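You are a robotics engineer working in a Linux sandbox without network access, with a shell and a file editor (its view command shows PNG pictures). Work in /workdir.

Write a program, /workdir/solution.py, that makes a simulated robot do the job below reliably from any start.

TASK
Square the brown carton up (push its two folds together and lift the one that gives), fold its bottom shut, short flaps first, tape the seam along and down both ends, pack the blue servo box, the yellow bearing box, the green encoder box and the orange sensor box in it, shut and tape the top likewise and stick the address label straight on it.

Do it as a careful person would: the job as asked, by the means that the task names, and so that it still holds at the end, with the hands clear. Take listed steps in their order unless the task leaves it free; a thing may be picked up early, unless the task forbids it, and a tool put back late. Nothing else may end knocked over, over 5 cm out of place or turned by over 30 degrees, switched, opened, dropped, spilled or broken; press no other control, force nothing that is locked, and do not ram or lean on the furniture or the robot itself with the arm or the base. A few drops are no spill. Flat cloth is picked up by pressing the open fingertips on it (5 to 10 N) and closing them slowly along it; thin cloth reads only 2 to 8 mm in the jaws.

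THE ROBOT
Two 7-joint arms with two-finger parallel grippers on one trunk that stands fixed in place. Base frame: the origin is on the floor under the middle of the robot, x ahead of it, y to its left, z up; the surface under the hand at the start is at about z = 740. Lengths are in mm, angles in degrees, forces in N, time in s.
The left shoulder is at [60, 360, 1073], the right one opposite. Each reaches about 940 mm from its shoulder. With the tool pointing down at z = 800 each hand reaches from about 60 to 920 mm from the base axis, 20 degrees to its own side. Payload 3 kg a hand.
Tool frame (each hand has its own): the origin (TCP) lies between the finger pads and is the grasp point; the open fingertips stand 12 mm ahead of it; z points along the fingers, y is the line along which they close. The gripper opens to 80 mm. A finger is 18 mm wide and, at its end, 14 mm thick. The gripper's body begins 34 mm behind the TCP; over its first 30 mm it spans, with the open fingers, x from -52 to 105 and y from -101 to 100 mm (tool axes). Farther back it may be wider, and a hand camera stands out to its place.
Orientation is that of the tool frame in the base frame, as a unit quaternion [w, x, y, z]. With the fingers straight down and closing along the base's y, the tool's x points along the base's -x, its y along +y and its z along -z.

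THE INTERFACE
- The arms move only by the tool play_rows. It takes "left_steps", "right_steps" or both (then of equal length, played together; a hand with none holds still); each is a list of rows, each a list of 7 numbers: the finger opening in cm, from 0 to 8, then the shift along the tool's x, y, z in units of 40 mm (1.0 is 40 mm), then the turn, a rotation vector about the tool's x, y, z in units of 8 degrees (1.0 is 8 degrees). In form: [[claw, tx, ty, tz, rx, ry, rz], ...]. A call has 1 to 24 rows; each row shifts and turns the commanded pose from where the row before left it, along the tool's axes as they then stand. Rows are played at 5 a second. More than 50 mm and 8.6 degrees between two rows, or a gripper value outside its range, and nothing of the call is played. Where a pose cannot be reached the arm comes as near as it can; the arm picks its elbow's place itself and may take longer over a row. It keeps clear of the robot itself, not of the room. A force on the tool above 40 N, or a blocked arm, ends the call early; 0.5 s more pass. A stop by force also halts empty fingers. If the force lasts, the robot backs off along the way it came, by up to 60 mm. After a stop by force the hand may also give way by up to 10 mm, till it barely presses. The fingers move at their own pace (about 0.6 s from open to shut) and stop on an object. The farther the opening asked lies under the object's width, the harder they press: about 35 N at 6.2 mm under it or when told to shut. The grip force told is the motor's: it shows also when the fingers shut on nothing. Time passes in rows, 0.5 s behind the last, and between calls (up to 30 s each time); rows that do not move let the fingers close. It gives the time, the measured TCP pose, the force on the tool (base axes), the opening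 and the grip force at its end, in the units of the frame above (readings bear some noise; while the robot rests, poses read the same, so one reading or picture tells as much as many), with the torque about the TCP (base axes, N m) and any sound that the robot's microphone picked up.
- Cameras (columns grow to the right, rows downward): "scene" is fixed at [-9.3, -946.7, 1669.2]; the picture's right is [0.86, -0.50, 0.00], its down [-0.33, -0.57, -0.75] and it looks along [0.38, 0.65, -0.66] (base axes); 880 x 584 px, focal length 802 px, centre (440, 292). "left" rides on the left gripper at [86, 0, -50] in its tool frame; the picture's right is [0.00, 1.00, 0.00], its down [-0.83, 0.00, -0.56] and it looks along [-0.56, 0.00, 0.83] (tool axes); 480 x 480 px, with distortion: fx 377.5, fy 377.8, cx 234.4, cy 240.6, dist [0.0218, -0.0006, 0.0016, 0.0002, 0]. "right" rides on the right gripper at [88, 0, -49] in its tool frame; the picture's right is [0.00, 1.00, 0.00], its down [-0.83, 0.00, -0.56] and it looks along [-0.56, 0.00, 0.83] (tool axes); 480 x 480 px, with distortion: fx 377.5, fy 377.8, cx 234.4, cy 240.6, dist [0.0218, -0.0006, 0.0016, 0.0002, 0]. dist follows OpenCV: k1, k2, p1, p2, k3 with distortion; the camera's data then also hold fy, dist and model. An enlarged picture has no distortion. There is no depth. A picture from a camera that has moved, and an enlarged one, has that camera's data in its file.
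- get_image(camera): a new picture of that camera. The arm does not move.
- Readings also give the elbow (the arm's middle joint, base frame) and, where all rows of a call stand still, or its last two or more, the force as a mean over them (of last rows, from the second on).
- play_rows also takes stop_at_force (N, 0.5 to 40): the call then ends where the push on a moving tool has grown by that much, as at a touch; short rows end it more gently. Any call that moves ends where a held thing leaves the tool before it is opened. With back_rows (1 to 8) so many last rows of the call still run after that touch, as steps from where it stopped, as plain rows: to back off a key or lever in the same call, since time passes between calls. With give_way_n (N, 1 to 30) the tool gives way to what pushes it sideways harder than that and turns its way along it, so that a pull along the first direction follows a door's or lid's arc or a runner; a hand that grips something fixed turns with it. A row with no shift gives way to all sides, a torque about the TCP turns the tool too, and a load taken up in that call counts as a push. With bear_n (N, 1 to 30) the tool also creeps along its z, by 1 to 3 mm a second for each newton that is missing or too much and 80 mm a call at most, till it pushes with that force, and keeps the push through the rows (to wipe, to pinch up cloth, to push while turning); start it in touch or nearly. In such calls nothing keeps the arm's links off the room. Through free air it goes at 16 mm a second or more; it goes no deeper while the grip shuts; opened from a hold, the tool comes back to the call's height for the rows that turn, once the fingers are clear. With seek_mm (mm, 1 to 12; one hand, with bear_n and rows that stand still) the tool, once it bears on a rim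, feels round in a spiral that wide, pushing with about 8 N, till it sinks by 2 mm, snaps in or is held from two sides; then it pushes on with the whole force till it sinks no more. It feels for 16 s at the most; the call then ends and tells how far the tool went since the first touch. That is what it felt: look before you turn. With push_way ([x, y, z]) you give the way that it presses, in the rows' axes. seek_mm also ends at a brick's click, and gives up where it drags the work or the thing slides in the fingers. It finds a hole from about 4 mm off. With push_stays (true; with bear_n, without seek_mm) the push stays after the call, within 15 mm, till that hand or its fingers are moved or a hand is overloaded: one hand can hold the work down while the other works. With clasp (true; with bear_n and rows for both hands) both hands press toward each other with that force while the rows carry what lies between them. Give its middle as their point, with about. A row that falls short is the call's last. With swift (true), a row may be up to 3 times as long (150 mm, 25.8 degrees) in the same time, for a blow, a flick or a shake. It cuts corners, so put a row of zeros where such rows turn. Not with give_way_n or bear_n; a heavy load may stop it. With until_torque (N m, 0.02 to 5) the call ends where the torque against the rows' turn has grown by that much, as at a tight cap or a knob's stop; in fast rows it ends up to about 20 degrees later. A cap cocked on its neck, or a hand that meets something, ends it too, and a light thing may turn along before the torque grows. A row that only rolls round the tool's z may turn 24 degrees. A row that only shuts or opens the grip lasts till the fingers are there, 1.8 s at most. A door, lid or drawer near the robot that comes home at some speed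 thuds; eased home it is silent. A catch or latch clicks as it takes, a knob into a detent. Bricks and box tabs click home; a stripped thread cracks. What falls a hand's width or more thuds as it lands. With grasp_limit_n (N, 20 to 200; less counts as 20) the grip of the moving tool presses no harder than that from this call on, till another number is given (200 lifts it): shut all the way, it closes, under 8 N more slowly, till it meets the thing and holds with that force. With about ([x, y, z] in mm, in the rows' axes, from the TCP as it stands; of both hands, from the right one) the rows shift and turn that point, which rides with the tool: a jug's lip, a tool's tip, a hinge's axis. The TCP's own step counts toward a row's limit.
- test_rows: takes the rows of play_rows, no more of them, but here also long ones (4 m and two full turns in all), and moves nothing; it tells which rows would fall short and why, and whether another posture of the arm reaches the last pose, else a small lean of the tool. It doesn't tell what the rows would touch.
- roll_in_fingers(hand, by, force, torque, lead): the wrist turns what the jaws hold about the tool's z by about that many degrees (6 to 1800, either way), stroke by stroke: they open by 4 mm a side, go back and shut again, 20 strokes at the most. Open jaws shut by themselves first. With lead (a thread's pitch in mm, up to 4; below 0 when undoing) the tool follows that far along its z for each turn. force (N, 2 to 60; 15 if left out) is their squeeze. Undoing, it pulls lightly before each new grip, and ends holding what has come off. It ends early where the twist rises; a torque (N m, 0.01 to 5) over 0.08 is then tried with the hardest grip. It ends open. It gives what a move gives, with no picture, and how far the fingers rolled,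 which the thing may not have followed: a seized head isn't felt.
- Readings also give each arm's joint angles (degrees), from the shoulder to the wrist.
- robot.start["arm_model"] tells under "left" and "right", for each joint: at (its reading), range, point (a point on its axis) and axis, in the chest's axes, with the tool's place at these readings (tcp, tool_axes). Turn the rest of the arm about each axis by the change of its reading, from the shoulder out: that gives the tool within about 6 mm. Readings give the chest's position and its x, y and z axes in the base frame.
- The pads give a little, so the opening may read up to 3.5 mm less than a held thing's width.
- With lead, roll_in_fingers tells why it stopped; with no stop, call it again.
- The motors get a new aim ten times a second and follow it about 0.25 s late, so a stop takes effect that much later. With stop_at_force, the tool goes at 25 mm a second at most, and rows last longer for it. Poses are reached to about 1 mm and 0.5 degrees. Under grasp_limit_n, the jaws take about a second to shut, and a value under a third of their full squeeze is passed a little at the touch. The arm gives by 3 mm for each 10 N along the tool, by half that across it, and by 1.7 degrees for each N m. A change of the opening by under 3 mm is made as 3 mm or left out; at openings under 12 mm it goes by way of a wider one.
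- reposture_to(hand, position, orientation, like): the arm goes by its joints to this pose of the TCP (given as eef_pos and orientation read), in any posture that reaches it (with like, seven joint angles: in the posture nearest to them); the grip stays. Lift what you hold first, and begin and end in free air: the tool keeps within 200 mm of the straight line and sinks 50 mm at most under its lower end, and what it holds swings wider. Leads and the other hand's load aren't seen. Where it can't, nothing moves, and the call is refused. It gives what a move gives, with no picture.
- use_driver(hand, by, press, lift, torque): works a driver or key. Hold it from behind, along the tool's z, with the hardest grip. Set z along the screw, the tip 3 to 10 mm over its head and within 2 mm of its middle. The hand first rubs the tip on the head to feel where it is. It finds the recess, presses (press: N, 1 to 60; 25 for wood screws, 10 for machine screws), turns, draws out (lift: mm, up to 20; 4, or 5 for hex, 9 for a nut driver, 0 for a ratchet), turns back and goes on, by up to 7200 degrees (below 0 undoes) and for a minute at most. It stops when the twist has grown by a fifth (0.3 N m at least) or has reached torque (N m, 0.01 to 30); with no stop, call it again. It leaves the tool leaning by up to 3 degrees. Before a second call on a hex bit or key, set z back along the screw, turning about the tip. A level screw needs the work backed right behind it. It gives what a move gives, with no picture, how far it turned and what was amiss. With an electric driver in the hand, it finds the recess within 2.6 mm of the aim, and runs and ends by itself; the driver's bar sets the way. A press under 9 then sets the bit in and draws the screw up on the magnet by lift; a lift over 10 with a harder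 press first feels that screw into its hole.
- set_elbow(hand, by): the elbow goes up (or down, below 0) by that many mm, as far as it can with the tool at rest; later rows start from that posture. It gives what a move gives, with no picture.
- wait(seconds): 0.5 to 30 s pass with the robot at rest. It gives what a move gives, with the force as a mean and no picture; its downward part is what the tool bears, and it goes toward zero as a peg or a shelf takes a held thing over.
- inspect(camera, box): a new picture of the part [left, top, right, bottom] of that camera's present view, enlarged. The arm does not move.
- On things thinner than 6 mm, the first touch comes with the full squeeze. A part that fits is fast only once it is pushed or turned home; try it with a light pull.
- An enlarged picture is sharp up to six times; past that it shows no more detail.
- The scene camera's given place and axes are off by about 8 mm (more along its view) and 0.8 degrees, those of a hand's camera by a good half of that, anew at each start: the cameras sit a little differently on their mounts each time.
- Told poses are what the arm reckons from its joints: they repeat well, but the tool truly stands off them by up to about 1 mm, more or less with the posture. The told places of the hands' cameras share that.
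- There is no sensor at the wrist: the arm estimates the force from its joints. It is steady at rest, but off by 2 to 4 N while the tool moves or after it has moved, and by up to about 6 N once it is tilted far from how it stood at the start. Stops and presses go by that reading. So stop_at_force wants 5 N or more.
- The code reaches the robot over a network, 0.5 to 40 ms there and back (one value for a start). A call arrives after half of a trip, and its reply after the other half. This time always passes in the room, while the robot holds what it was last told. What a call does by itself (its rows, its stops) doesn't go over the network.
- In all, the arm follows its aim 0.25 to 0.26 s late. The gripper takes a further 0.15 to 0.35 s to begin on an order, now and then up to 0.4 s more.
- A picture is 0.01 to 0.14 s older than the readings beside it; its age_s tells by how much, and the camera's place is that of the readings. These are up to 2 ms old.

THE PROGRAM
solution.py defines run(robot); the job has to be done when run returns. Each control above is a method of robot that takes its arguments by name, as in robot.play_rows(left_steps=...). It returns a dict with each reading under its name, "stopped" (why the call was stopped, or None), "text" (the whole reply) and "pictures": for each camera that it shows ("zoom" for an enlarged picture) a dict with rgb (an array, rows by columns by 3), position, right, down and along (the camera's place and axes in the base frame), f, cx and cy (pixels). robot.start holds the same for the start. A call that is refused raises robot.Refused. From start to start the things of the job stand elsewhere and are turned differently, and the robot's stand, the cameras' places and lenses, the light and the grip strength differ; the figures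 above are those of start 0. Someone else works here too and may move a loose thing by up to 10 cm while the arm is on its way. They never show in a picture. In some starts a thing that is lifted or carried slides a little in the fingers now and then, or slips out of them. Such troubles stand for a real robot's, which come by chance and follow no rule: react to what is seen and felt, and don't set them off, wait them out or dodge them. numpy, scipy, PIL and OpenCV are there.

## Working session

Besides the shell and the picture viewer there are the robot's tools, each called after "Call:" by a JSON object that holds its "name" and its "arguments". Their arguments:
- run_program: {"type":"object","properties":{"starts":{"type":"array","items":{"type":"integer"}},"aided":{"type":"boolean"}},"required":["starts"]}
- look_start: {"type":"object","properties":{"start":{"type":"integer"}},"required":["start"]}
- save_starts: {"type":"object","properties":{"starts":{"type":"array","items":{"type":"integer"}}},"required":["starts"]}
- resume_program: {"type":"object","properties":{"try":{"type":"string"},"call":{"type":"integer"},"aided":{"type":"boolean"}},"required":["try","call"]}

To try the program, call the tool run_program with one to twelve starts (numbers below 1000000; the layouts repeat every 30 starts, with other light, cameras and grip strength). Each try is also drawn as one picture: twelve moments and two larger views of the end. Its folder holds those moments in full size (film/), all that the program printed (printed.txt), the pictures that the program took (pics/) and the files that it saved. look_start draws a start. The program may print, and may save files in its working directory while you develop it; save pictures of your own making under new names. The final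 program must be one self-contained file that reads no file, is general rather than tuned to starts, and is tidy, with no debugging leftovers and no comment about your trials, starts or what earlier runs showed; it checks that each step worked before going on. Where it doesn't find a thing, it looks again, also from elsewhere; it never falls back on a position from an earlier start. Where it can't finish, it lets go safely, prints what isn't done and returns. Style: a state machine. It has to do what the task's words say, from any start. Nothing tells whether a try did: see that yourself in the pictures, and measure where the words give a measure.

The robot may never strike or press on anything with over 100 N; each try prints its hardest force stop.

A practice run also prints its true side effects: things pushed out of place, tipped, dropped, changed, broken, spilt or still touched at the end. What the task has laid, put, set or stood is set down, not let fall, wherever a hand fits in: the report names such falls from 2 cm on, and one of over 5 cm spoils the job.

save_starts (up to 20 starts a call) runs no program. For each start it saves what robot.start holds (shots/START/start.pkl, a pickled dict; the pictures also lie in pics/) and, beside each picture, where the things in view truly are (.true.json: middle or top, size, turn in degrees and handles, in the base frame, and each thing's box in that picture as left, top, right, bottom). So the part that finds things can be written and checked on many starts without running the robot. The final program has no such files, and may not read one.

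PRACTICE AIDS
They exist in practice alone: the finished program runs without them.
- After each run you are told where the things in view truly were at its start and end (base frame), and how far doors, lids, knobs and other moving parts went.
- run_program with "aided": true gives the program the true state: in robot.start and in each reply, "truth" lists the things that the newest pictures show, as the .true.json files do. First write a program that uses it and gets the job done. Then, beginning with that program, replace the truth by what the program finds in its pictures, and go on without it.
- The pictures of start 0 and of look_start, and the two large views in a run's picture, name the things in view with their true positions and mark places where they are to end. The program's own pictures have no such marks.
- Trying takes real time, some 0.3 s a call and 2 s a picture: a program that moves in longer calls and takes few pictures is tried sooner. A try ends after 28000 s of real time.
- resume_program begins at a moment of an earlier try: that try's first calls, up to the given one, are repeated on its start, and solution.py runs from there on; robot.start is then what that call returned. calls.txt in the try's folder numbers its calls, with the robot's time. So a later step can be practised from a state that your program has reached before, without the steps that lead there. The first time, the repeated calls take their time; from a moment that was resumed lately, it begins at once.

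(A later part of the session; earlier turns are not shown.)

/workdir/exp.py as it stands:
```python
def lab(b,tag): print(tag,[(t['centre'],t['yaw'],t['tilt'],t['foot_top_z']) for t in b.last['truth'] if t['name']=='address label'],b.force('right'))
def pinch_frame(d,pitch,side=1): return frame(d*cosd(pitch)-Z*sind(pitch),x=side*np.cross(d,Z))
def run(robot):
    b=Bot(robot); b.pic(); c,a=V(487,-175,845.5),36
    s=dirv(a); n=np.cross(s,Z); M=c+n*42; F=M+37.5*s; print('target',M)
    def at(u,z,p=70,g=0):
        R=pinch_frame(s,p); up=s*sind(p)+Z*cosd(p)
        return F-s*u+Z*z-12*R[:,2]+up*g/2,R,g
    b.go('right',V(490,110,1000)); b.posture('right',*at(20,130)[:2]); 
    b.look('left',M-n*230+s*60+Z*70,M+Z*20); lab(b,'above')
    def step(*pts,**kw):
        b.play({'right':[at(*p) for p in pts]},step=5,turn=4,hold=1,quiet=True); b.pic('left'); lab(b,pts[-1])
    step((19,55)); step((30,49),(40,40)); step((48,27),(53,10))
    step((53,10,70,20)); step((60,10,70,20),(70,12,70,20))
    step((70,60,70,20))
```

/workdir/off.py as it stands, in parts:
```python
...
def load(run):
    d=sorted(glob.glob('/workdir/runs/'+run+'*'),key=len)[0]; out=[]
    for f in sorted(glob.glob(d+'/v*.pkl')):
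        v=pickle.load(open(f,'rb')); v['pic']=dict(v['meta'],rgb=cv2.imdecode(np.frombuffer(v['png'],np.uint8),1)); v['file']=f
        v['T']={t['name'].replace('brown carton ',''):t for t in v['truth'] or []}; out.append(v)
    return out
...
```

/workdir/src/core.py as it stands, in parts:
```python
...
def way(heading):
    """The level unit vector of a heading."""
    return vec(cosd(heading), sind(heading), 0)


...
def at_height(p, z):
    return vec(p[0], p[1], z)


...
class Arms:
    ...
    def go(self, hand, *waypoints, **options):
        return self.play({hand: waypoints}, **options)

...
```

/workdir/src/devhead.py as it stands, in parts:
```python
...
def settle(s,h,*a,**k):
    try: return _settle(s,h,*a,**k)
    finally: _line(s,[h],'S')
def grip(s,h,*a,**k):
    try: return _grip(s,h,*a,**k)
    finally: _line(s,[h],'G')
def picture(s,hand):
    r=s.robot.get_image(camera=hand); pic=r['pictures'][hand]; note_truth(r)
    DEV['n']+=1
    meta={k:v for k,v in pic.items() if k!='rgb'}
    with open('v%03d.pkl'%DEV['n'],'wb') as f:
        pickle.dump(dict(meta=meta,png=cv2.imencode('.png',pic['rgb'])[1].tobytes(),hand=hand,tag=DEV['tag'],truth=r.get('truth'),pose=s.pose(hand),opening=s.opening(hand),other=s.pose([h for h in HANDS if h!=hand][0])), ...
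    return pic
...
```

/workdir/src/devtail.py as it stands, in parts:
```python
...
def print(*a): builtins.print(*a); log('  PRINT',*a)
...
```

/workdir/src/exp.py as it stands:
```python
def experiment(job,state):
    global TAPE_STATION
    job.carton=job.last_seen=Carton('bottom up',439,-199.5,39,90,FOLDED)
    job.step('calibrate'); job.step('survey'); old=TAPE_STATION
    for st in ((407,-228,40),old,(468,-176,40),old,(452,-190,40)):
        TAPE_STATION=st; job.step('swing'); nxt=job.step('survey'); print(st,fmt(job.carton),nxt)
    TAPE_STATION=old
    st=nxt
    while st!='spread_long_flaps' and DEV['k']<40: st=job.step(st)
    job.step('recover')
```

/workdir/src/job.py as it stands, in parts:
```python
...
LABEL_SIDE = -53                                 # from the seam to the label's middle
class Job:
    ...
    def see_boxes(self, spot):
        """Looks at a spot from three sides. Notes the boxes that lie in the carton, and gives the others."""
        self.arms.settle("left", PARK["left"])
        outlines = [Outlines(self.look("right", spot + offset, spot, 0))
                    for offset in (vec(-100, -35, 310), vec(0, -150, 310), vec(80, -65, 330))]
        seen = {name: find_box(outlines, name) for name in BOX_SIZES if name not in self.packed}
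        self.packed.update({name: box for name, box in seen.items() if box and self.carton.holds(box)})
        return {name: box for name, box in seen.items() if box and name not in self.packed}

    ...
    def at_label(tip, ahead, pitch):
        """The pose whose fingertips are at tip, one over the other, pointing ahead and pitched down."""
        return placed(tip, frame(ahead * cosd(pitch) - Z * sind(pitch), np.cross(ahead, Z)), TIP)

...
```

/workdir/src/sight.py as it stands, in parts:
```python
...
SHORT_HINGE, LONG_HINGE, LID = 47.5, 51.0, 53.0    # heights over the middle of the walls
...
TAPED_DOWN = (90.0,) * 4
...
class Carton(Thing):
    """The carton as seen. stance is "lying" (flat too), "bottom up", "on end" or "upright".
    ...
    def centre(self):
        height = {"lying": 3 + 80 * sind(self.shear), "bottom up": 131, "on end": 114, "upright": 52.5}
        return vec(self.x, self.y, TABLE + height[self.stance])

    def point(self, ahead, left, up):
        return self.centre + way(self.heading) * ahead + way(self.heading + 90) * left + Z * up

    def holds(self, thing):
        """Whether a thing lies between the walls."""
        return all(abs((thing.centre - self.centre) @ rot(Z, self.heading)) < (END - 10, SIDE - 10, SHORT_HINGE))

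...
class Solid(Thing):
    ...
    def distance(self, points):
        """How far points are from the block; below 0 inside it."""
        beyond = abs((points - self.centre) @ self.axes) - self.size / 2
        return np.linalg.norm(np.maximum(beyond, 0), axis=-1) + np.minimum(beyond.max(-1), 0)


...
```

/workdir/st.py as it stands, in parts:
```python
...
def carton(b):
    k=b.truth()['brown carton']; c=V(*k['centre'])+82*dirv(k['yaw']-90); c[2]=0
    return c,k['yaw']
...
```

```bash
cd /workdir && python3 - <<'EOF'
import glob,cv2,numpy as np,json
fs=sorted(glob.glob('runs/104_start177/pics/*.png'),key=lambda f:int(f.split('/')[-1].split('_')[0]))
n=lambda f:int(f.split('/')[-1].split('_')[0])
print([f.split('/')[-1] for f in fs if 500<n(f)<680])
sel=[f for f in fs if 545<n(f)<640 and 'scene' not in f][:12]; ims=[]
for f in sel:
    im=cv2.resize(cv2.imread(f),(380,380),interpolation=cv2.INTER_AREA); cv2.putText(im,f.split('/')[-1],(4,20),0,.6,(0,255,255),2); ims.append(im)
while len(ims)<12: ims.append(ims[0]*0)
cv2.imwrite('m2.png',np.vstack([np.hstack(ims[i:i+4]) for i in (0,4,8)]))
EOF
sed -n 545,605p runs/104_start177/calls.txt | cut -c1-170; sed -n "/def grips/,/def take_label/p" src/job.py
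```

```text
['503_left.png', '504_right.png', '516_left.png', '517_right.png', '520_right.png', '523_right.png', '526_right.png', '530_right.png', '539_right.png', '571_left.png', '572_right.png', '575_left.png', '578_right.png', '583_left.png', '584_right.png', '588_right.png', '591_right.png', '594_right.png', '597_right.png', '601_right.png', '604_right.png', '611_right.png', '633_left.png', '634_right.png', '638_right.png', '641_right.png', '644_right.png', '647_right.png', '651_right.png', '654_right.png', '657_right.png', '661_right.png', '672_left.png', '673_right.png', '677_right.png']
545 1202.9 s get_image
546 1204.2 s reposture_to
547 1205.2 s play_rows
548 1205.2 s get_image
549 1210.7 s play_rows
550 1212.2 s play_rows
551 1214.8 s play_rows
552 1215.5 s play_rows
553 1220.1 s play_rows
554 1221.2 s play_rows
555 1221.2 s get_image
556 1225.7 s play_rows
557 1226.8 s reposture_to
558 1228.3 s play_rows
559 1232.7 s play_rows
560 1233.8 s play_rows
561 1238.1 s play_rows
562 1240.1 s play_rows
563 1241.8 s play_rows
564 1242.6 s play_rows
565 1244.3 s play_rows
566 1246.6 s play_rows
567 1247.3 s play_rows
568 1249.1 s play_rows
569 1251.2 s play_rows
570 1252.3 s play_rows
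571 1253.4 s play_rows
572 1258.5 s reposture_to
573 1260.7 s play_rows
574 1263.6 s reposture_to
575 1264.5 s play_rows
576 1264.5 s get_image
577 1264.6 s get_image
578 1268.9 s reposture_to
579 1272.1 s reposture_to
580 1273.0 s play_rows
581 1273.1 s get_image
582 1274.4 s reposture_to
583 1275.3 s play_rows
584 1275.4 s get_image
585 1276.7 s reposture_to
586 1277.7 s play_rows
587 1277.7 s get_image
588 1279.3 s reposture_to
589 1280.3 s play_rows
590 1280.3 s get_image
591 1281.4 s reposture_to
592 1283.0 s reposture_to
593 1284.0 s play_rows
594 1284.0 s get_image
595 1285.3 s reposture_to
596 1286.2 s play_rows
597 1286.3 s get_image
598 1287.6 s reposture_to
599 1288.5 s play_rows
600 1288.5 s get_image
601 1290.0 s reposture_to
602 1291.0 s play_rows
603 1291.0 s get_image
604 1293.3 s wait
605 1294.1 s play_rows
    def grips(self, boxes):
        """The ways to take one of the boxes, the best first: the box, the camera's side, the width in the jaws,
        and the room between the hand and the carton."""
        feeder = Solid(at_height(self.label.centre + self.label.axes[:, 0] * 34, TABLE), self.label.axes, vec(145, 120, 152), [])
        carton = Solid(self.carton.centre, rot(Z, self.carton.heading), vec(228, 296, 256), [])
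        shoulder = self.arms.chest + self.arms.model["left"]["point"][1]
        ranked = []
        for order, box in enumerate(boxes.values()):
            obstacles = [carton, feeder] + [other for other in boxes.values() if other is not box]
            for across, turn in itertools.product(np.argsort(abs(box.axes[2]))[:2], (90, -90)):
                side, width = wrap(heading_of(box.axes[:, across]) + turn + 90) - 90, box.size[across]
                p, r = self.at_box(box, side)
                hand, wrist = p + hand_outline(width + 22) @ r.T, p - 245 * r[:, 2]
                rooms = [obstacle.distance(hand).min() for obstacle in obstacles] + [math.dist(wrist[:2], shoulder[:2]) - 205]
                failed = sum(np.linalg.norm(centre - box.centre) < 10 and abs(side - old) < 30 for centre, old in self.blocked)
                if -200 < side < 20:
                    ranked.append(((failed, -min(*rooms, 3), order, abs(side)), (box, side, width, rooms[0])))
        return [grip for _, grip in sorted(ranked, key=lambda each: each[0])]

    def pick_box(self):
        arms, boxes = self.arms, self.find_boxes()
        box, side, width, room = self.grips(boxes)[0] if boxes else (None, 0, 0, 0)
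        if room <= 0 and not self.carton.near(SPARE_STATION, 30, 20):
            return "make_room"
        if box is None:
            raise Trouble("no further box is to be seen")
        self.blocked.append((box.centre, side))
        arms.settle("right", self.at_box(box, side, 200))
        arms.go("right", self.at_box(box, side, 60), rest=1)
        self.look_closely(box)
        arms.go("right", (*self.at_box(box, side, 35), width + 22))
        arms.go("right", self.at_box(box, side), step=4, stop_at_force=9)
        if arms.pose("right")[0][2] > box.top + 2:
            raise Trouble("something is in the way of the fingers")
        if abs(arms.grip("right", 0, limit=25) - width) > 5:
            raise Trouble("the fingers missed the box")
        self.blocked.pop()
        self.holding, self.box = "box", (box, side, width)
        arms.go("right", self.at_box(box, side, 60), step=15)
        arms.go("right", self.at_box(box, side, 210), step=30)
        return "stow_box"

    def set_box_down(self, pose):
        """Lowers the box till it is felt to stand, about at this pose of the hand, and lets go."""
        arms, (p, r) = self.arms, pose
        if abs(arms.opening("right") - self.box[2]) > 5:
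            raise Trouble("the box has slipped")
        if not arms.go("right", (p + Z * 14, r), step=10, stop_at_force=10):
            arms.go("right", (p - Z * 14, r), step=3, stop_at_force=7)
        if arms.pose("right")[0][2] > p[2] + 16:
            raise Trouble("something is in the way of the box")
        arms.grip("right", self.box[2] + 12)
        self.holding = None
        arms.go("right", (at_height(p, 990), r), step=15)

    def stow_box(self):
        """The hand is nearly as wide as the carton is long, so the boxes go into two stacks across its middle."""
        carton, (box, side, _) = self.carton, self.box

        def floor(column):
            spot = carton.point(0, 39 * column, 0)
            under = [each.top for each in self.packed.values() if each.distance(at_height(spot, each.centre[2])) < 22]
            return max(under, default=TABLE + 7.5)

        column = min((-1, 1), key=floor)
        start, spot = self.arms.aim["right"][0], carton.point(0, 39 * column, 0)
        swing = carton.heading - 180 - 90 * column - side
        self.arms.go("right", *[(at_height(start + (spot - start) * done, 990), tilted(way(side + swing * done), BOX_TILT))
                                for done in np.linspace(0, 1, 7)], step=30)
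        clear_of_flap = [25, -15, -5, 153, 52, 42, 69] if column > 0 else [-8, -9, 35, 143, -27, 65, -47]
        self.arms.settle("right", self.arms.aim["right"], clear_of_flap)
        height = 2 * (box.top - box.centre[2])
        self.set_box_down((at_height(spot, floor(column) + height - BOX_DEPTH), self.arms.aim["right"][1]))
        return "survey"

    def return_box(self):
        box, side, _ = self.box
        self.arms.settle("right", self.at_box(box, side, 230))
        self.set_box_down(self.at_box(box, side))
        return "survey"

    # ------------------------------------------------------------ the label

    @staticmethod
    def at_label(tip, ahead, pitch):
        """The pose whose fingertips are at tip, one over the other, pointing ahead and pitched down."""
        return placed(tip, frame(ahead * cosd(pitch) - Z * sind(pitch), np.cross(ahead, Z)), TIP)

    def see_label(self, spot, reach):
        """Looks for the label round a spot; if need be again from elsewhere."""
        self.arms.settle("left", PARK["left"])
        for eyes in ((vec(-40, -110, 300), vec(-100, -20, 265)), (vec(-80, -40, 300), vec(10, -130, 300))):
            label = find_label([self.look("right", spot + eye, spot, 0) for eye in eyes], spot, reach)
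            if label:
                return label
        return None

    def take_label(self):
```

View /workdir/m2.png

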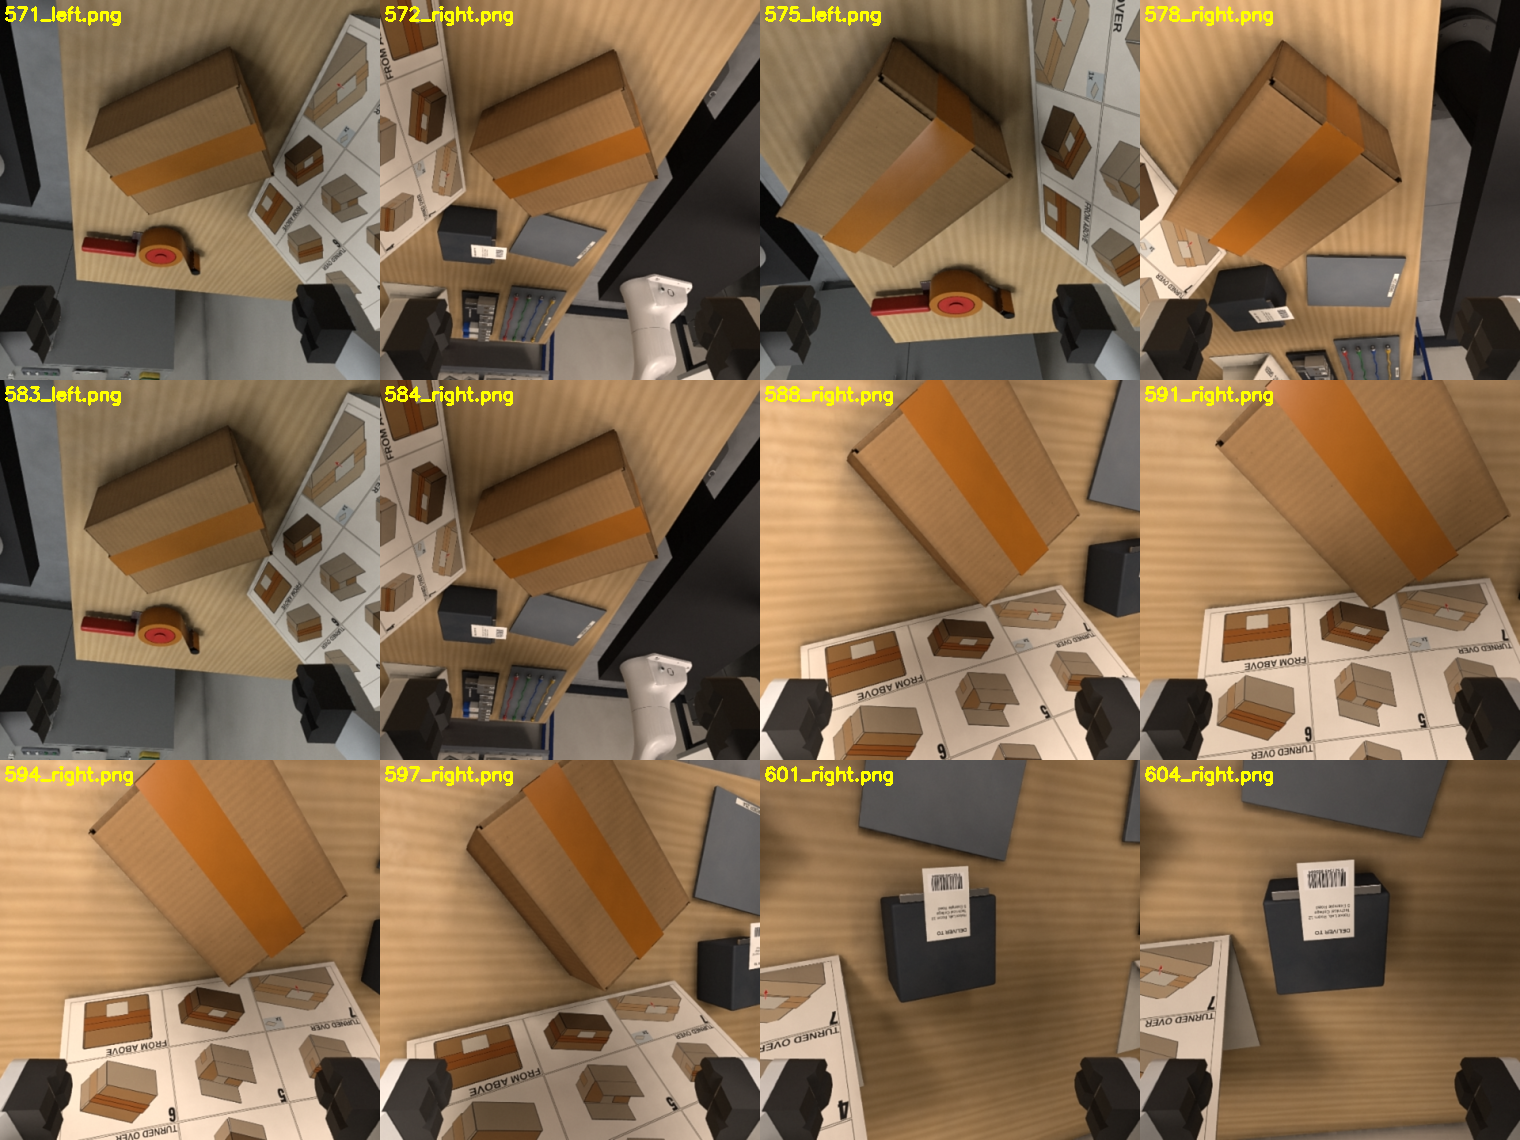

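View /workdir/runs/104_start170/film.png

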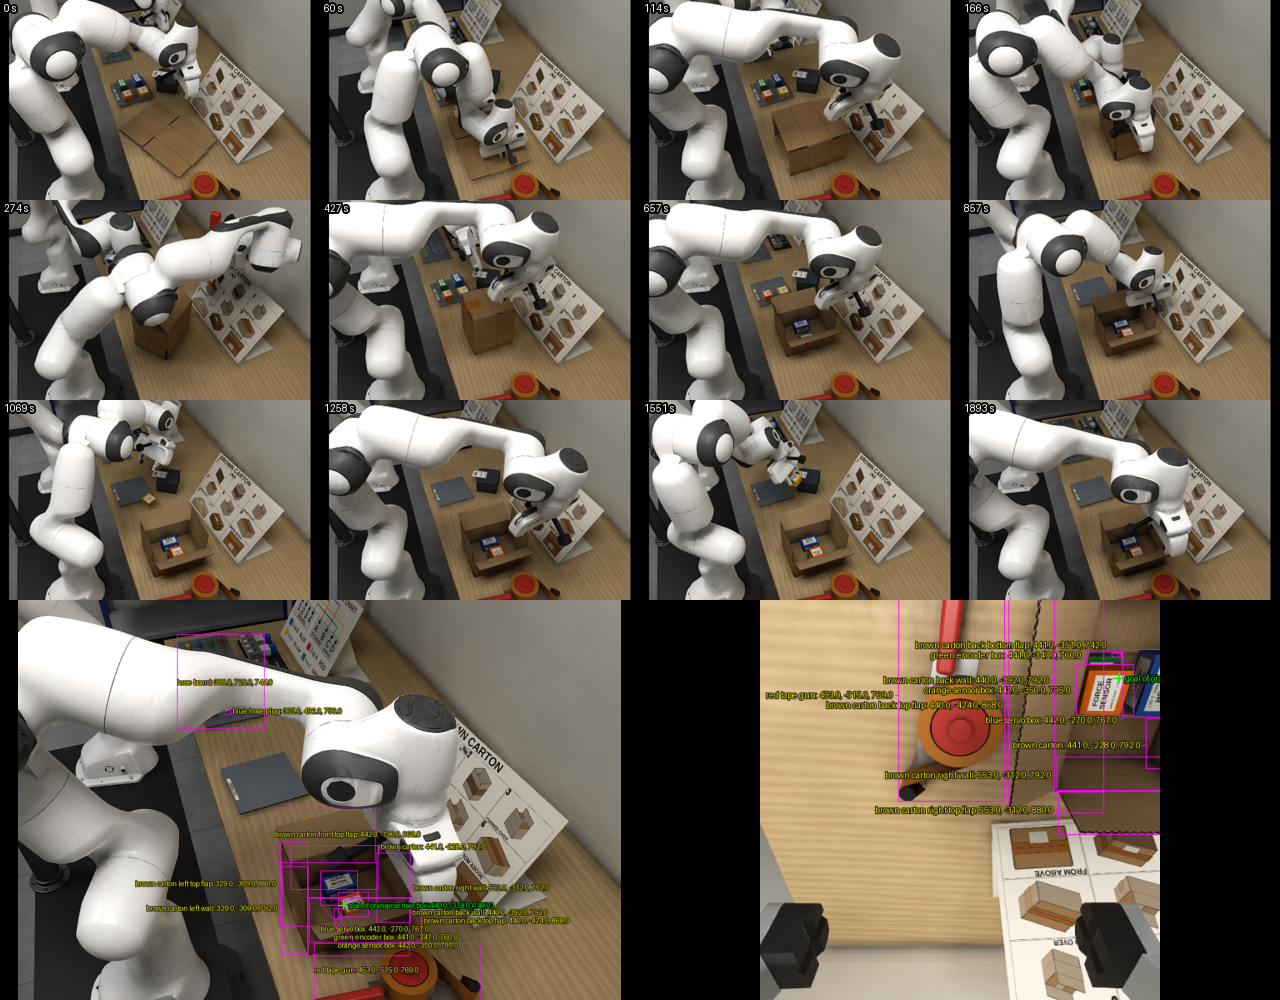

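```bash
cd /workdir && python3 - <<'EOF'
import glob,cv2,numpy as np,json
n=lambda f:int(f.split('/')[-1].split('_')[0])
A=sorted(glob.glob('runs/104_start177/pics/*_right.png'),key=n)
sel=[f for f in A if n(f) in (611,634,657,661)]
B=sorted(glob.glob('runs/104_start170/pics/*_right.png'),key=n)
L=[]
for f in B:
    m=json.load(open(f[:-3]+'json'))
    if n(f)>380 and m['position'][2]<990: L.append(f); print(n(f),np.round(m['position']))
sel+=L[:8]; ims=[]
for f in sel:
    im=cv2.resize(cv2.imread(f),(380,380),interpolation=cv2.INTER_AREA); cv2.putText(im,f.split('/')[-1],(4,20),0,.6,(0,255,255),2); ims.append(im)
while len(ims)<12: ims.append(ims[0]*0)
cv2.imwrite('m2.png',np.vstack([np.hstack(ims[i:i+4]) for i in (0,4,8)]))
EOF
grep -n "BOX_SIZES =\|BOX_DEPTH\|BOX_TILT =" -A1 src/*.py | head -14; sed -n "/^def find_box/,/^def /p" src/sight.py; ls runs/104_start170; sed -n 612,640p runs/104_start177/calls.txt | tr '\n' ';'
```

```text
404 [473. 101. 924.]
500 [406.  13. 925.]
558 [406.  13. 925.]
616 [406.  14. 925.]
673 [406.  16. 926.]
725 [ 469. -106.  914.]
783 [ 468. -105.  914.]
840 [ 469. -106.  914.]
897 [ 468. -105.  914.]
947 [ 467. -105.  914.]
1004 [ 466. -105.  914.]
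src/job.py:13:BOX_TILT, BOX_DEPTH = 35, 4                      # so held, a box goes to the carton's floor with the hand clear of the walls
src/job.py-14-SHUT = 85                                        # a short flap that rests higher would jam the long ones
--
src/job.py:606:        return at_height(box.centre, box.top - BOX_DEPTH + lift), tilted(way(side), BOX_TILT)
src/job.py-607-
--
src/job.py:689:        self.set_box_down((at_height(spot, floor(column) + height - BOX_DEPTH), self.arms.aim["right"][1]))
src/job.py-690-        return "survey"
--
src/sight.py:123:BOX_SIZES = {"green": (62, 42, 34), "blue": (70, 45, 40), "orange": (48, 48, 36), "yellow": (52, 52, 28)}
src/sight.py-124-GUN_HUB, ROLLER, GUN_NOSE = vec(124.5, 25.5, 24.5), vec(229.5, -34, 0), vec(240.5, -34, -26)
def find_box(outlines, name):
    """A box that two of the views show, on whichever face it lies."""
    rays = [(each.view.eye, each.view.axes @ bearing) for each in outlines
            for middle in each.view.patches(name)[:2] for bearing in each.view.bearings([middle])]
    tops = []
    for (a, u), (b, v) in itertools.combinations(rays, 2):
        (s, t), *_ = np.linalg.lstsq(np.column_stack([u, -v]), b - a, rcond=None)
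        top = (a + u * s + b + v * t) / 2
        if np.linalg.norm(a + u * s - top) < 8 and abs(top[2] - TABLE - 60) < 55:
            tops.append(top)
    if not tops:
        return None
    top = min(tops, key=lambda p: sum(min(np.linalg.norm(p - q), 30) for q in tops))
    seeds = []
    for axes in (np.eye(3), rot(X, 90), rot(Y, 90)):
        box = replace(box_model(name), axes=axes)
        seeds += [replace(box, centre=at_height(top, max(top[2] + more - box.top, TABLE + box.top))) for more in (0, 8)]
    return best_solid(outlines, seeds, 90, free=True)


def taped_places(view, carton, places):
calls.txt
film
film.png
pics
printed.txt
solution.py
612 1306.6 s reposture_to;613 1307.6 s play_rows;614 1307.6 s get_image;615 1307.7 s get_image;616 1311.9 s reposture_to;617 1315.8 s reposture_to;618 1316.8 s play_rows;619 1316.8 s get_image;620 1318.1 s reposture_to;621 1319.1 s play_rows;622 1319.1 s get_image;623 1320.5 s reposture_to;624 1321.4 s play_rows;625 1321.4 s get_image;626 1322.9 s reposture_to;627 1323.9 s play_rows;628 1323.9 s get_image;629 1325.0 s reposture_to;630 1326.8 s reposture_to;631 1327.7 s play_rows;632 1327.8 s get_image;633 1329.2 s reposture_to;634 1330.2 s play_rows;635 1330.2 s get_image;636 1331.4 s reposture_to;637 1332.4 s play_rows;638 1332.4 s get_image;639 1333.7 s reposture_to;640 1334.7 s play_rows;
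```

View /workdir/m2.png

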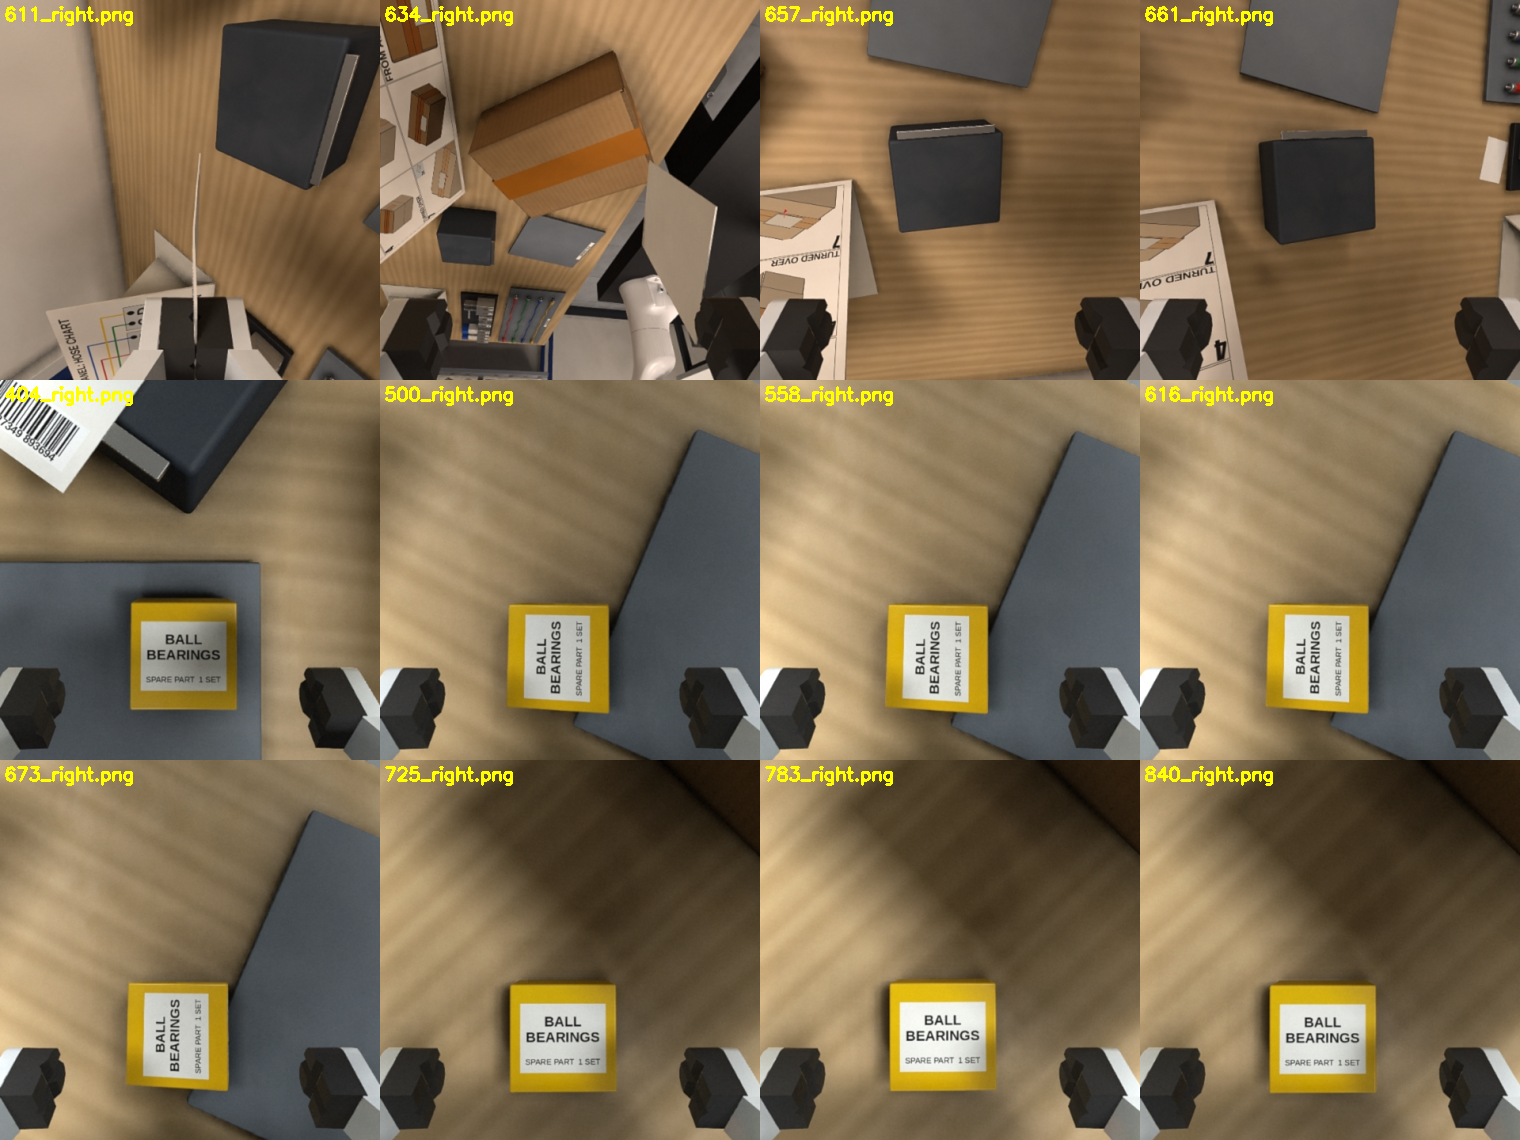

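```bash
cd /workdir && sed -n "/def make_room/,/^    def /p;/def survey/,/^    def /p" src/job.py | cut -c1-170; grep -n "packed" src/job.py | cut -c1-150; grep -n "LABEL_SIDE =\|_STATION" src/job.py | head -8 | cut -c1-170; sed -n "/^class Carton/,+22p" src/sight.py | cut -c1-150; sed -n "/^class Solid/,+8p" src/sight.py; cat mk.sh; python3 - <<'EOF'
import glob,cv2,numpy as np,json
n=lambda f:int(f.split('/')[-1].split('_')[0]); ims=[]
for d in sorted(glob.glob('runs/104_start*'))+['runs/103_start166']+sorted(glob.glob('runs/103_start15*')):
    for f in sorted(glob.glob(d+'/pics/*_right.png'),key=n):
        m=json.load(open(f[:-3]+'json'))
        if n(f)>500 and abs(m['right'][2])>0.6 and m['position'][1]>-50 and m['position'][2]>950:
            im=cv2.imread(f)[130:480,170:310].copy(); cv2.putText(im,d[-3:],(4,20),0,.6,(0,255,255),2); ims.append(im); break
while len(ims)<18: ims.append(ims[0]*0)
cv2.imwrite('m2.png',np.vstack([np.hstack(ims[i:i+9]) for i in (0,9)]))
EOF
```

```text
    def survey(self):
        """Looks at the carton, and names the step that it needs next."""
        carton = self.see_carton()
        short, long = min(carton.flaps[:2]), carton.flaps[2:]
        if carton.stance == "lying":
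            if carton.shear > 83:
                return "stand_bottom_up"
            return "square" if carton.shear > 8 or carton.near(FLAT_STATION, 12, 5) else "slide_flat"
        if carton.stance in self.taped and self.gun_away:
            return "look_for_gun"
        if carton.stance == "upright" and "upright" in self.taped:
            return "check_label"
        if carton.stance == "on end" or carton.stance in self.taped:
            return "swing" if carton.stance == "bottom up" and not carton.near(TURN_STATION, 30, 10) else "stand_upright"
        if carton.stance == "upright" and len(self.packed) < len(BOX_SIZES):
            return "count_boxes" if max(long) < -42 else "spread_long_flaps"
        if min(long) > 36:
            if self.fresh_tape and min(long) > 80:
                return "check_tape"
            return "look_for_gun" if carton.near(TAPE_STATION, 22, 8) else "swing"
        if carton.stance == "bottom up" and short < SHUT:
            return "fold_both_short_flaps"
        if abs(carton.flaps[3 if carton.stance == "bottom up" else 0]) < 10 and not carton.near(TAPE_STATION, 12, 4):
            return "steer"
        return "fold_short_flap" if short < SHUT else "fold_long_flaps"

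    # ------------------------------------------------------------ squaring up

    def slide_flat(self):
    def make_room(self):
        """Takes the carton away from a box that has come to lie under its flap."""
        return self.steer(SPARE_STATION)

    # ------------------------------------------------------------ flaps

    def fold_both_short_flaps(self):
30:        self.packed = {}
39:            visits[state, len(self.taped), len(self.packed)] += state != "survey"
40:            if visits[state, len(self.taped), len(self.packed)] > self.TRIES:
63:        steps += [f"packing the {name} box" for name in BOX_SIZES if name not in self.packed]
157:        if carton.stance == "upright" and len(self.packed) < len(BOX_SIZES):
366:        """The same for one short flap of the packed carton."""
595:        seen = {name: find_box(outlines, name) for name in BOX_SIZES if name not in self.packed}
596:        self.packed.update({name: box for name, box in seen.items() if box and self.carton.holds(box)})
597:        return {name: box for name, box in seen.items() if box and name not in self.packed}
602:        return "pick_box" if len(self.packed) < len(BOX_SIZES) else "survey"
609:        """The boxes that are still to be packed. Where they have strayed, they are looked at again from close by."""
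678:            under = [each.top for each in self.packed.values() if each.distance(at_height(spot, each.centre[2])) < 22]
770:        print("The carton is packed, taped and labelled." if askew < 6 else f"Not done: the label is {askew:.0f} degrees askew.")
4:FLAT_STATION = (440, -214, -90)    # places for the carton where both arms have room: x, y and heading
5:BOTTOM_STATION = (440, -213, 90)
6:TAPE_STATION = (440, -200, 40)
7:TURN_STATION = (424, -206, 0)
8:PACK_STATION = (440, -205, 0)
9:SPARE_STATION = (440, -310, 0)
10:GUN_STATION = (490, -550, -40)     # likewise for the handle of a gun that has fallen over
16:LABEL_SIDE = -53                                 # from the seam to the label's middle
class Carton(Thing):
    """The carton as seen. stance is "lying" (flat too), "bottom up", "on end" or "upright".

    Lying, heading runs from its left fold to its right one and shear is its walls' angle.
    Standing, heading runs along the seam and flaps are the angles of the upper flaps, 0 when
    straight and 90 when shut: the short ones ahead and behind, the long ones left and right.
    """
    stance: str
    x: float
    y: float
    heading: float
    shear: float = 90.0
    flaps: tuple = (0.0, 0.0, 0.0, 0.0)

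    @property
    def centre(self):
        height = {"lying": 3 + 80 * sind(self.shear), "bottom up": 131, "on end": 114, "upright": 52.5}
        return vec(self.x, self.y, TABLE + height[self.stance])

    def point(self, ahead, left, up):
        return self.centre + way(self.heading) * ahead + way(self.heading + 90) * left + Z * up

    def holds(self, thing):
class Solid(Thing):
    """A rigid thing: a block of this size, with further edges (marks) given in its own axes."""
    centre: np.ndarray
    axes: np.ndarray
    size: np.ndarray
    marks: list

    @property
    def heading(self):
#!/bin/bash
# mk.sh exp : core+sight+job+dev overlay+experiment ; mk.sh dev : full job with logging ; mk.sh final
cd /workdir/src; touch sight.py job.py devtail.py
case "$1" in
 final) cat core.py sight.py job.py > ../solution.py;;
 dev) cat core.py sight.py job.py devhead.py devtail.py > ../solution.py;;
 *) cat core.py sight.py job.py devhead.py devtail.py exp.py > ../solution.py;;
esac
python3 -m py_compile ../solution.py
```

View /workdir/m2.png

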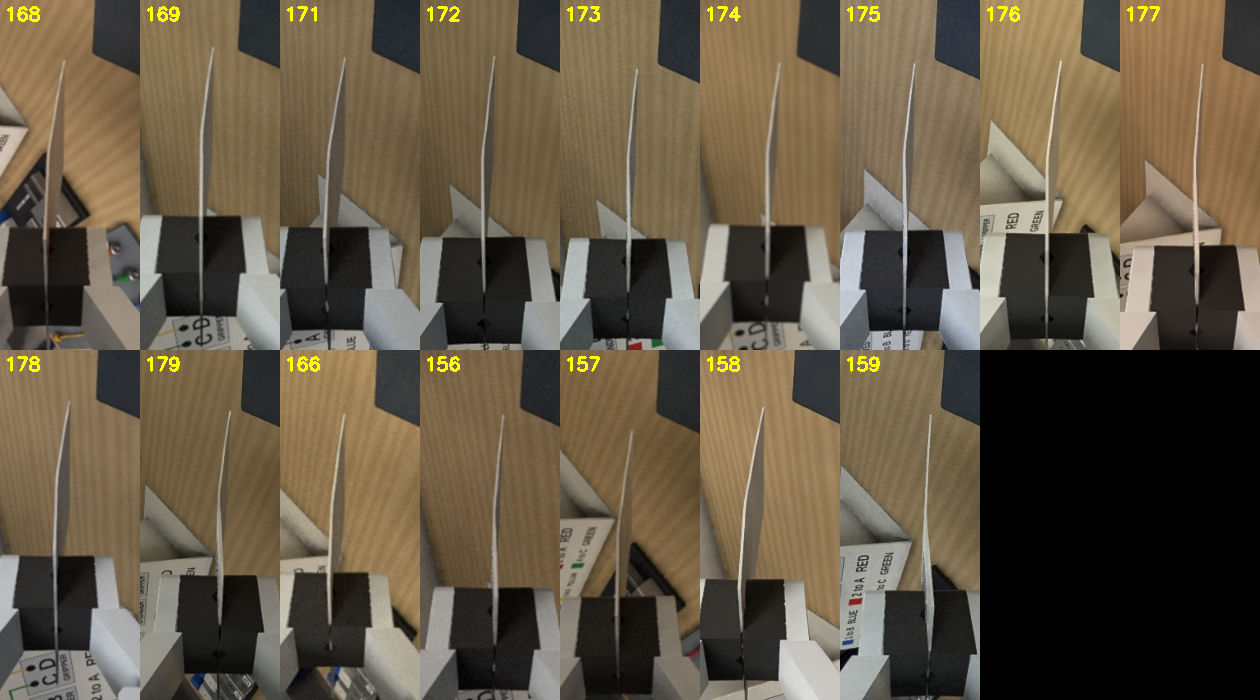

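```bash
cd /workdir && python3 - <<'EOF'
j=open('src/job.py').read()
old='''        self.packed.update({name: box for name, box in seen.items() if box and self.carton.holds(box)})
'''
new='''        self.packed.update({name: (box, self.carton) for name, box in seen.items() if box and self.carton.holds(box)})
'''
assert old in j; j=j.replace(old,new)
old='''        """Looks at a spot from three sides. Notes the boxes that lie in the carton, and gives the others."""
'''
new='''        """Looks at a spot from three sides. Notes the boxes that lie in the carton, as it stands, and gives the others."""
'''
assert old in j; j=j.replace(old,new)
old='''            spot = carton.point(0, 39 * column, 0)
            under = [each.top for each in self.packed.values() if each.distance(at_height(spot, each.centre[2])) < 22]
'''
new='''            under = [each.top for each, stood in self.packed.values()
                     if each.distance(at_height(stood.centre + way(carton.heading + 90) * 39 * column, each.centre[2])) < 22]
'''
assert old in j; j=j.replace(old,new)
open('src/job.py','w').write(j)
EOF
grep -n "packed" dryrun.py src/dev*.py; cat src/devhead.py | head -50; cat src/exp.py | head -40; sed -n "/^class Arms/,/def pose/p" src/core.py | head -50
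```

```text
# ======== DEV overlay (logging, dumps) ========
import builtins, pickle, time, traceback
np.set_printoptions(precision=1,suppress=True,linewidth=200)
def log(*a):
    with open('log.txt','a') as f: builtins.print(*a,file=f)
DEV=dict(n=0,tag='',truth={},calls=0,verbose=True)
def note_truth(r):
    if r.get('truth'):
        DEV['truth']={t['name'].replace('brown carton ',''):t for t in r['truth']}
def flapstate():
    t=DEV['truth']
    return ' '.join(''.join(w[0] for w in n.split())+'=%g'%t[n]['now'] for n in sorted(t) if 'now' in t[n] and abs(t[n]['now'])>.5)
_play,_settle,_grip=Arms.play,Arms.settle,Arms.grip
def _line(s,hs,what):
    note_truth(s.reply)
    for k in s.reply:
        if 'joints allow' not in k and not k.startswith(('left_','right_','chest','hardest')) and k not in('clock','stopped','text','pictures','truth','stops so far'): log('  ??',k,str(s.reply[k])[:200])
    if s.reply['stopped']: log('  stopped:',s.reply['stopped'][:200])
    fr=traceback.extract_stack()[:-2]
    who=[f for f in fr if f.name not in('go','both','shift','play','<lambda>')][-1]
    for h in hs:
        p,R=s.pose(h)
        log('%.1f'%s.reply['clock'],'%s:%d'%(who.name,who.lineno),what+h[0],np.round(s.aim[h][0]).astype(int),'e',p-s.aim[h][0],'F',s.force(h),'op',s.opening(h),*(['gf',s.reply[h+'_gripper_force']] if what=='G' else []),'q',np.round(s.reply[h+'_joint angles']).astype(int).tolist())
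def play(s,paths,*a,**k):
    try: return _play(s,paths,*a,**k)
    finally: _line(s,paths,'')
def settle(s,h,*a,**k):
    try: return _settle(s,h,*a,**k)
    finally: _line(s,[h],'S')
def grip(s,h,*a,**k):
    try: return _grip(s,h,*a,**k)
    finally: _line(s,[h],'G')
def picture(s,hand):
    r=s.robot.get_image(camera=hand); pic=r['pictures'][hand]; note_truth(r)
    DEV['n']+=1
    meta={k:v for k,v in pic.items() if k!='rgb'}
    with open('v%03d.pkl'%DEV['n'],'wb') as f:
        pickle.dump(dict(meta=meta,png=cv2.imencode('.png',pic['rgb'])[1].tobytes(),hand=hand,tag=DEV['tag'],truth=r.get('truth'),pose=s.pose(hand),opening=s.opening(hand),other=s.pose([h for h in HANDS if h!=hand][0])),f)
    return pic
Arms.play,Arms.settle,Arms.grip,Arms.picture=play,settle,grip,picture

class Counting:
    def __init__(s,robot): s.robot=robot; s.start=robot.start; s.Refused=robot.Refused
    def __getattr__(s,name):
        f=getattr(s.robot,name)
        def call(**k):
            try: r=f(**k)
            except s.robot.Refused as e: log('  REFUSED',name,str(e)[:200]); raise
            DEV['calls']+=1
            if 'left_eef_pos' in r: DEV['moved']=DEV['calls']
def experiment(job,state):
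    global TAPE_STATION
    job.carton=job.last_seen=Carton('bottom up',439,-199.5,39,90,FOLDED)
    job.step('calibrate'); job.step('survey'); old=TAPE_STATION
    for st in ((407,-228,40),old,(468,-176,40),old,(452,-190,40)):
        TAPE_STATION=st; job.step('swing'); nxt=job.step('survey'); print(st,fmt(job.carton),nxt)
    TAPE_STATION=old
    st=nxt
    while st!='spread_long_flaps' and DEV['k']<40: st=job.step(st)
    job.step('recover')
class Arms:
    """Moves the hands by poses, and raises Trouble where a move doesn't come off."""

    def __init__(self, robot):
        self.robot = robot
        self.reply = robot.start
        self.model, self.chest = robot.start["arm_model"], vec(*robot.start["chest position"])
        self.aim = {hand: self.pose(hand) for hand in HANDS}
        self.jaws = {hand: min(80, self.opening(hand)) for hand in HANDS}

    def pose(self, hand):
```

```bash
cd /workdir && grep -n "arm_model" -B3 -A6 src/devtail.py src/devhead.py | cut -c1-200 | head -30; sed -n "/^def run/,\$p" src/devtail.py | cut -c1-200
cat > src/exp.py <<'EOF'
def experiment(job,state):
    arms=job.arms
    carton=job.carton=job.last_seen=Carton('upright',442,-195,39.4,90,TAPED_DOWN)
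    arms.jaws['right']=0; job.holding='label'
    def laying(behind, up):
        return job.at_label(carton.point(behind - 35, LABEL_SIDE, LID + up), -way(carton.heading), 70)
    arms.go("right", laying(10, 160))
    arms.settle("right", laying(10, 160))
    arms.go("right", laying(10, 75), step=20)
    path = ((13, 66), (26, 57), (36, 50), (44, 41), (49, 30), (52, 16))
    arms.picture('right')
    for pt in path:
        arms.go("right", laying(*pt), step=5); arms.picture('right')
    arms.grip("right", 14); arms.picture('right')
    for pt in ((60,13),(72,15),(72,60)):
        arms.go("right", laying(*pt), step=4); arms.picture('right')
EOF
./mk.sh exp
```

```text
src/devtail.py-30-    robot=Counting(robot); state='calibrate'
src/devtail.py-31-    if 'RESUME' in globals():
src/devtail.py-32-        import base64
src/devtail.py:33:        d=pickle.loads(base64.b64decode(RESUME)); robot.start=dict(robot.start,arm_model=d['model']); robot.start['chest position']=d['chest']
src/devtail.py-34-    job=Job(robot)
src/devtail.py-35-    if 'RESUME' in globals():
src/devtail.py-36-        job.__dict__.update({k:thaw(v) for k,v in d['job'].items()})
src/devtail.py-37-        job.arms.aim,job.arms.jaws=d['aim'],d['jaws']; DEV.update(calls=d['call'],moved=d['call'],n=d['n'],k=d['k']-1); state=globals().get('FORCE_STATE',d['state'])
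src/devtail.py-38-    try: globals().get('experiment',Job.run)(job,state)
src/devtail.py-39-    except StopHere: pass
def run(robot):
    robot=Counting(robot); state='calibrate'
    if 'RESUME' in globals():
        import base64
        d=pickle.loads(base64.b64decode(RESUME)); robot.start=dict(robot.start,arm_model=d['model']); robot.start['chest position']=d['chest']
    job=Job(robot)
    if 'RESUME' in globals():
        job.__dict__.update({k:thaw(v) for k,v in d['job'].items()})
        job.arms.aim,job.arms.jaws=d['aim'],d['jaws']; DEV.update(calls=d['call'],moved=d['call'],n=d['n'],k=d['k']-1); state=globals().get('FORCE_STATE',d['state'])
    try: globals().get('experiment',Job.run)(job,state)
    except StopHere: pass
def merged(views):
    T={}
    for v in views: T.update(v.T)
    return T
def true_carton(T,guess):
    P=lambda n: vec(*T[n]['pivot'])
    parts={n:t for n,t in T.items() if 'pivot' in t}
    k=T.get('brown carton')
    for end,stance in (('bottom','bottom up'),('top','upright')):
        fl={n.split()[0]:t for n,t in parts.items() if end+' flap' in n}
        zc=Carton(stance,0,0,0).centre[2]
        if ({'front','back'}<=set(fl) or {'left','right'}<=set(fl)) and all(abs(t['pivot'][2]-zc-49)<9 for t in fl.values()):
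            pv={n:at_height(t['pivot'],0) for n,t in fl.items()}
            if 'front' in fl and 'back' in fl: c=(pv['front']+pv['back'])/2; h=heading_of(pv['front']-pv['back'])+90
            if 'left' in fl and 'right' in fl: c=(pv['left']+pv['right'])/2; h=heading_of(pv['left']-pv['right'])
            h=wrap(h-45,180)+45; ang=[90.]*4
            for n,t in fl.items():
                d=pv[n]-c; ang[int(np.argmax([d@way(h),-d@way(h),d@way(h+90),-d@way(h+90)]))]=t['now']
            return Carton(stance,c[0],c[1],h,90,tuple(ang))
    if 'right wall' in parts and abs(T['right wall']['axis'][2])<.2:
        w=-vec(*T['right wall']['axis']); u=np.cross(w,Z); sh=T['right wall']['now']
        if abs(P('right wall')[2]-743)<6 and abs(wrap(heading_of(u)+90))<50:
            if sh<10 and 'back wall' in T: u=unit(at_height(P('back wall')-P('right wall'),0))
            c=P('right wall')+unit(u)*(80*cosd(sh)-110); return Carton('lying',c[0],c[1],heading_of(u),sh)
    if k and abs(k['centre'][2]-854)<6:
        w=[n for n in parts if n.endswith('wall')]; a=vec(*T[w[0]]['axis']); h=wrap(heading_of(a),180); kc=vec(*k['centre']); n=way(h+90)
        c=kc+n*82*np.sign((vec(*T[w[0]]['centre'])-kc)@n); return Carton('on end',c[0],c[1],h)
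    log('  no truth',{n:(t.get('pivot'),t.get('now')) for n,t in parts.items()},k)
def fmt(c): return c and '%s %.1f %.1f h%.1f s%.0f %s'%(c.stance,c.x,c.y,c.heading,c.shear,np.round(c.flaps).astype(int).tolist())
def fs(b): return b and '%s h%.1f tilt %.0f'%(b.centre,b.heading,math.degrees(math.acos(min(1,abs(b.axes[2]).max()))))
def ft(T,name):
    t=[v for n,v in T.items() if n.startswith(name)]
    return t and '%s h%s tilt %s'%(t[0]['centre'],t[0].get('yaw'),t[0].get('tilt'))
_find_carton=find_carton
def find_carton(views,guesses):
    T=merged(views); t0=time.process_time()
    try: t=true_carton(T,guesses[0]) if T else None
    except Exception as e: t=None
    with open('c%03d.pkl'%views[-1].n,'wb') as f: pickle.dump(dict(views=[v.n for v in views],guesses=[g.__dict__ for g in guesses],truth=t and t.__dict__),f)
    seen=_find_carton(views,guesses)
    log('  CARTON v%d'%views[-1].n,'seen',fmt(seen),'%.2f'%evidence([Outlines(v) for v in views],seen.shape())[1] if seen else '','| true',fmt(t),'| %.0fs'%(time.process_time()-t0))
    return seen
_find_gun,_find_box,_find_label,_closely,_taped=find_gun,find_box,find_label,Job.look_closely,taped_places
def share(views,b): return '%.2f'%evidence([Outlines(v) for v in views],b.shape())[1] if b else ''
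def find_gun(vs):
    view=vs[-1]; g=_find_gun(vs); t=view.T.get('red tape gun')
    log('  GUN v%d'%view.n,fs(g),share(vs,g),'| true',t and (vec(*t['centre'])-88*way(t['yaw'])-17.5*way(t['yaw']+90),t['yaw'],t['tilt'])); return g
_fallen=find_fallen_gun
def find_fallen_gun(vs):
    g=_fallen(vs); t=merged(vs).get('red tape gun')
    log('  FALLEN v%d'%vs[-1].n,fs(g),g and g.axes[2],share(vs,g),'| true',t and (t['handles'],t['yaw'],t['tilt'])); return g
def find_box(outlines,name):
    b=_find_box(outlines,name); vs=[o.view for o in outlines]
    log('  BOX v%d'%vs[-1].n,name,fs(b),share(vs,b),'| true',ft(merged(vs),name)); return b
def find_label(vs,*a):
    b=_find_label(vs,*a); log('  LABEL v%d'%vs[-1].n,fs(b),share(vs,b),'| true',ft(merged(vs),'address label')); return b
_best_solid=best_solid
def best_solid(*a,**k):
    DEV['best']=_best_solid(*a,**k); return DEV['best']
def look_closely(s,thing,*a,**k):
    try: return _closely(s,thing,*a,**k)
    finally: log('  CLOSE v%d'%DEV['n'],fs(thing),'->',fs(DEV['best']))
Job.look_closely=look_closely
def taped_places(view,carton,places):
    r=_taped(view,carton,places); log('  TAPE v%d'%view.n,''.join('#' if x else '.' for x in r)); return r
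```

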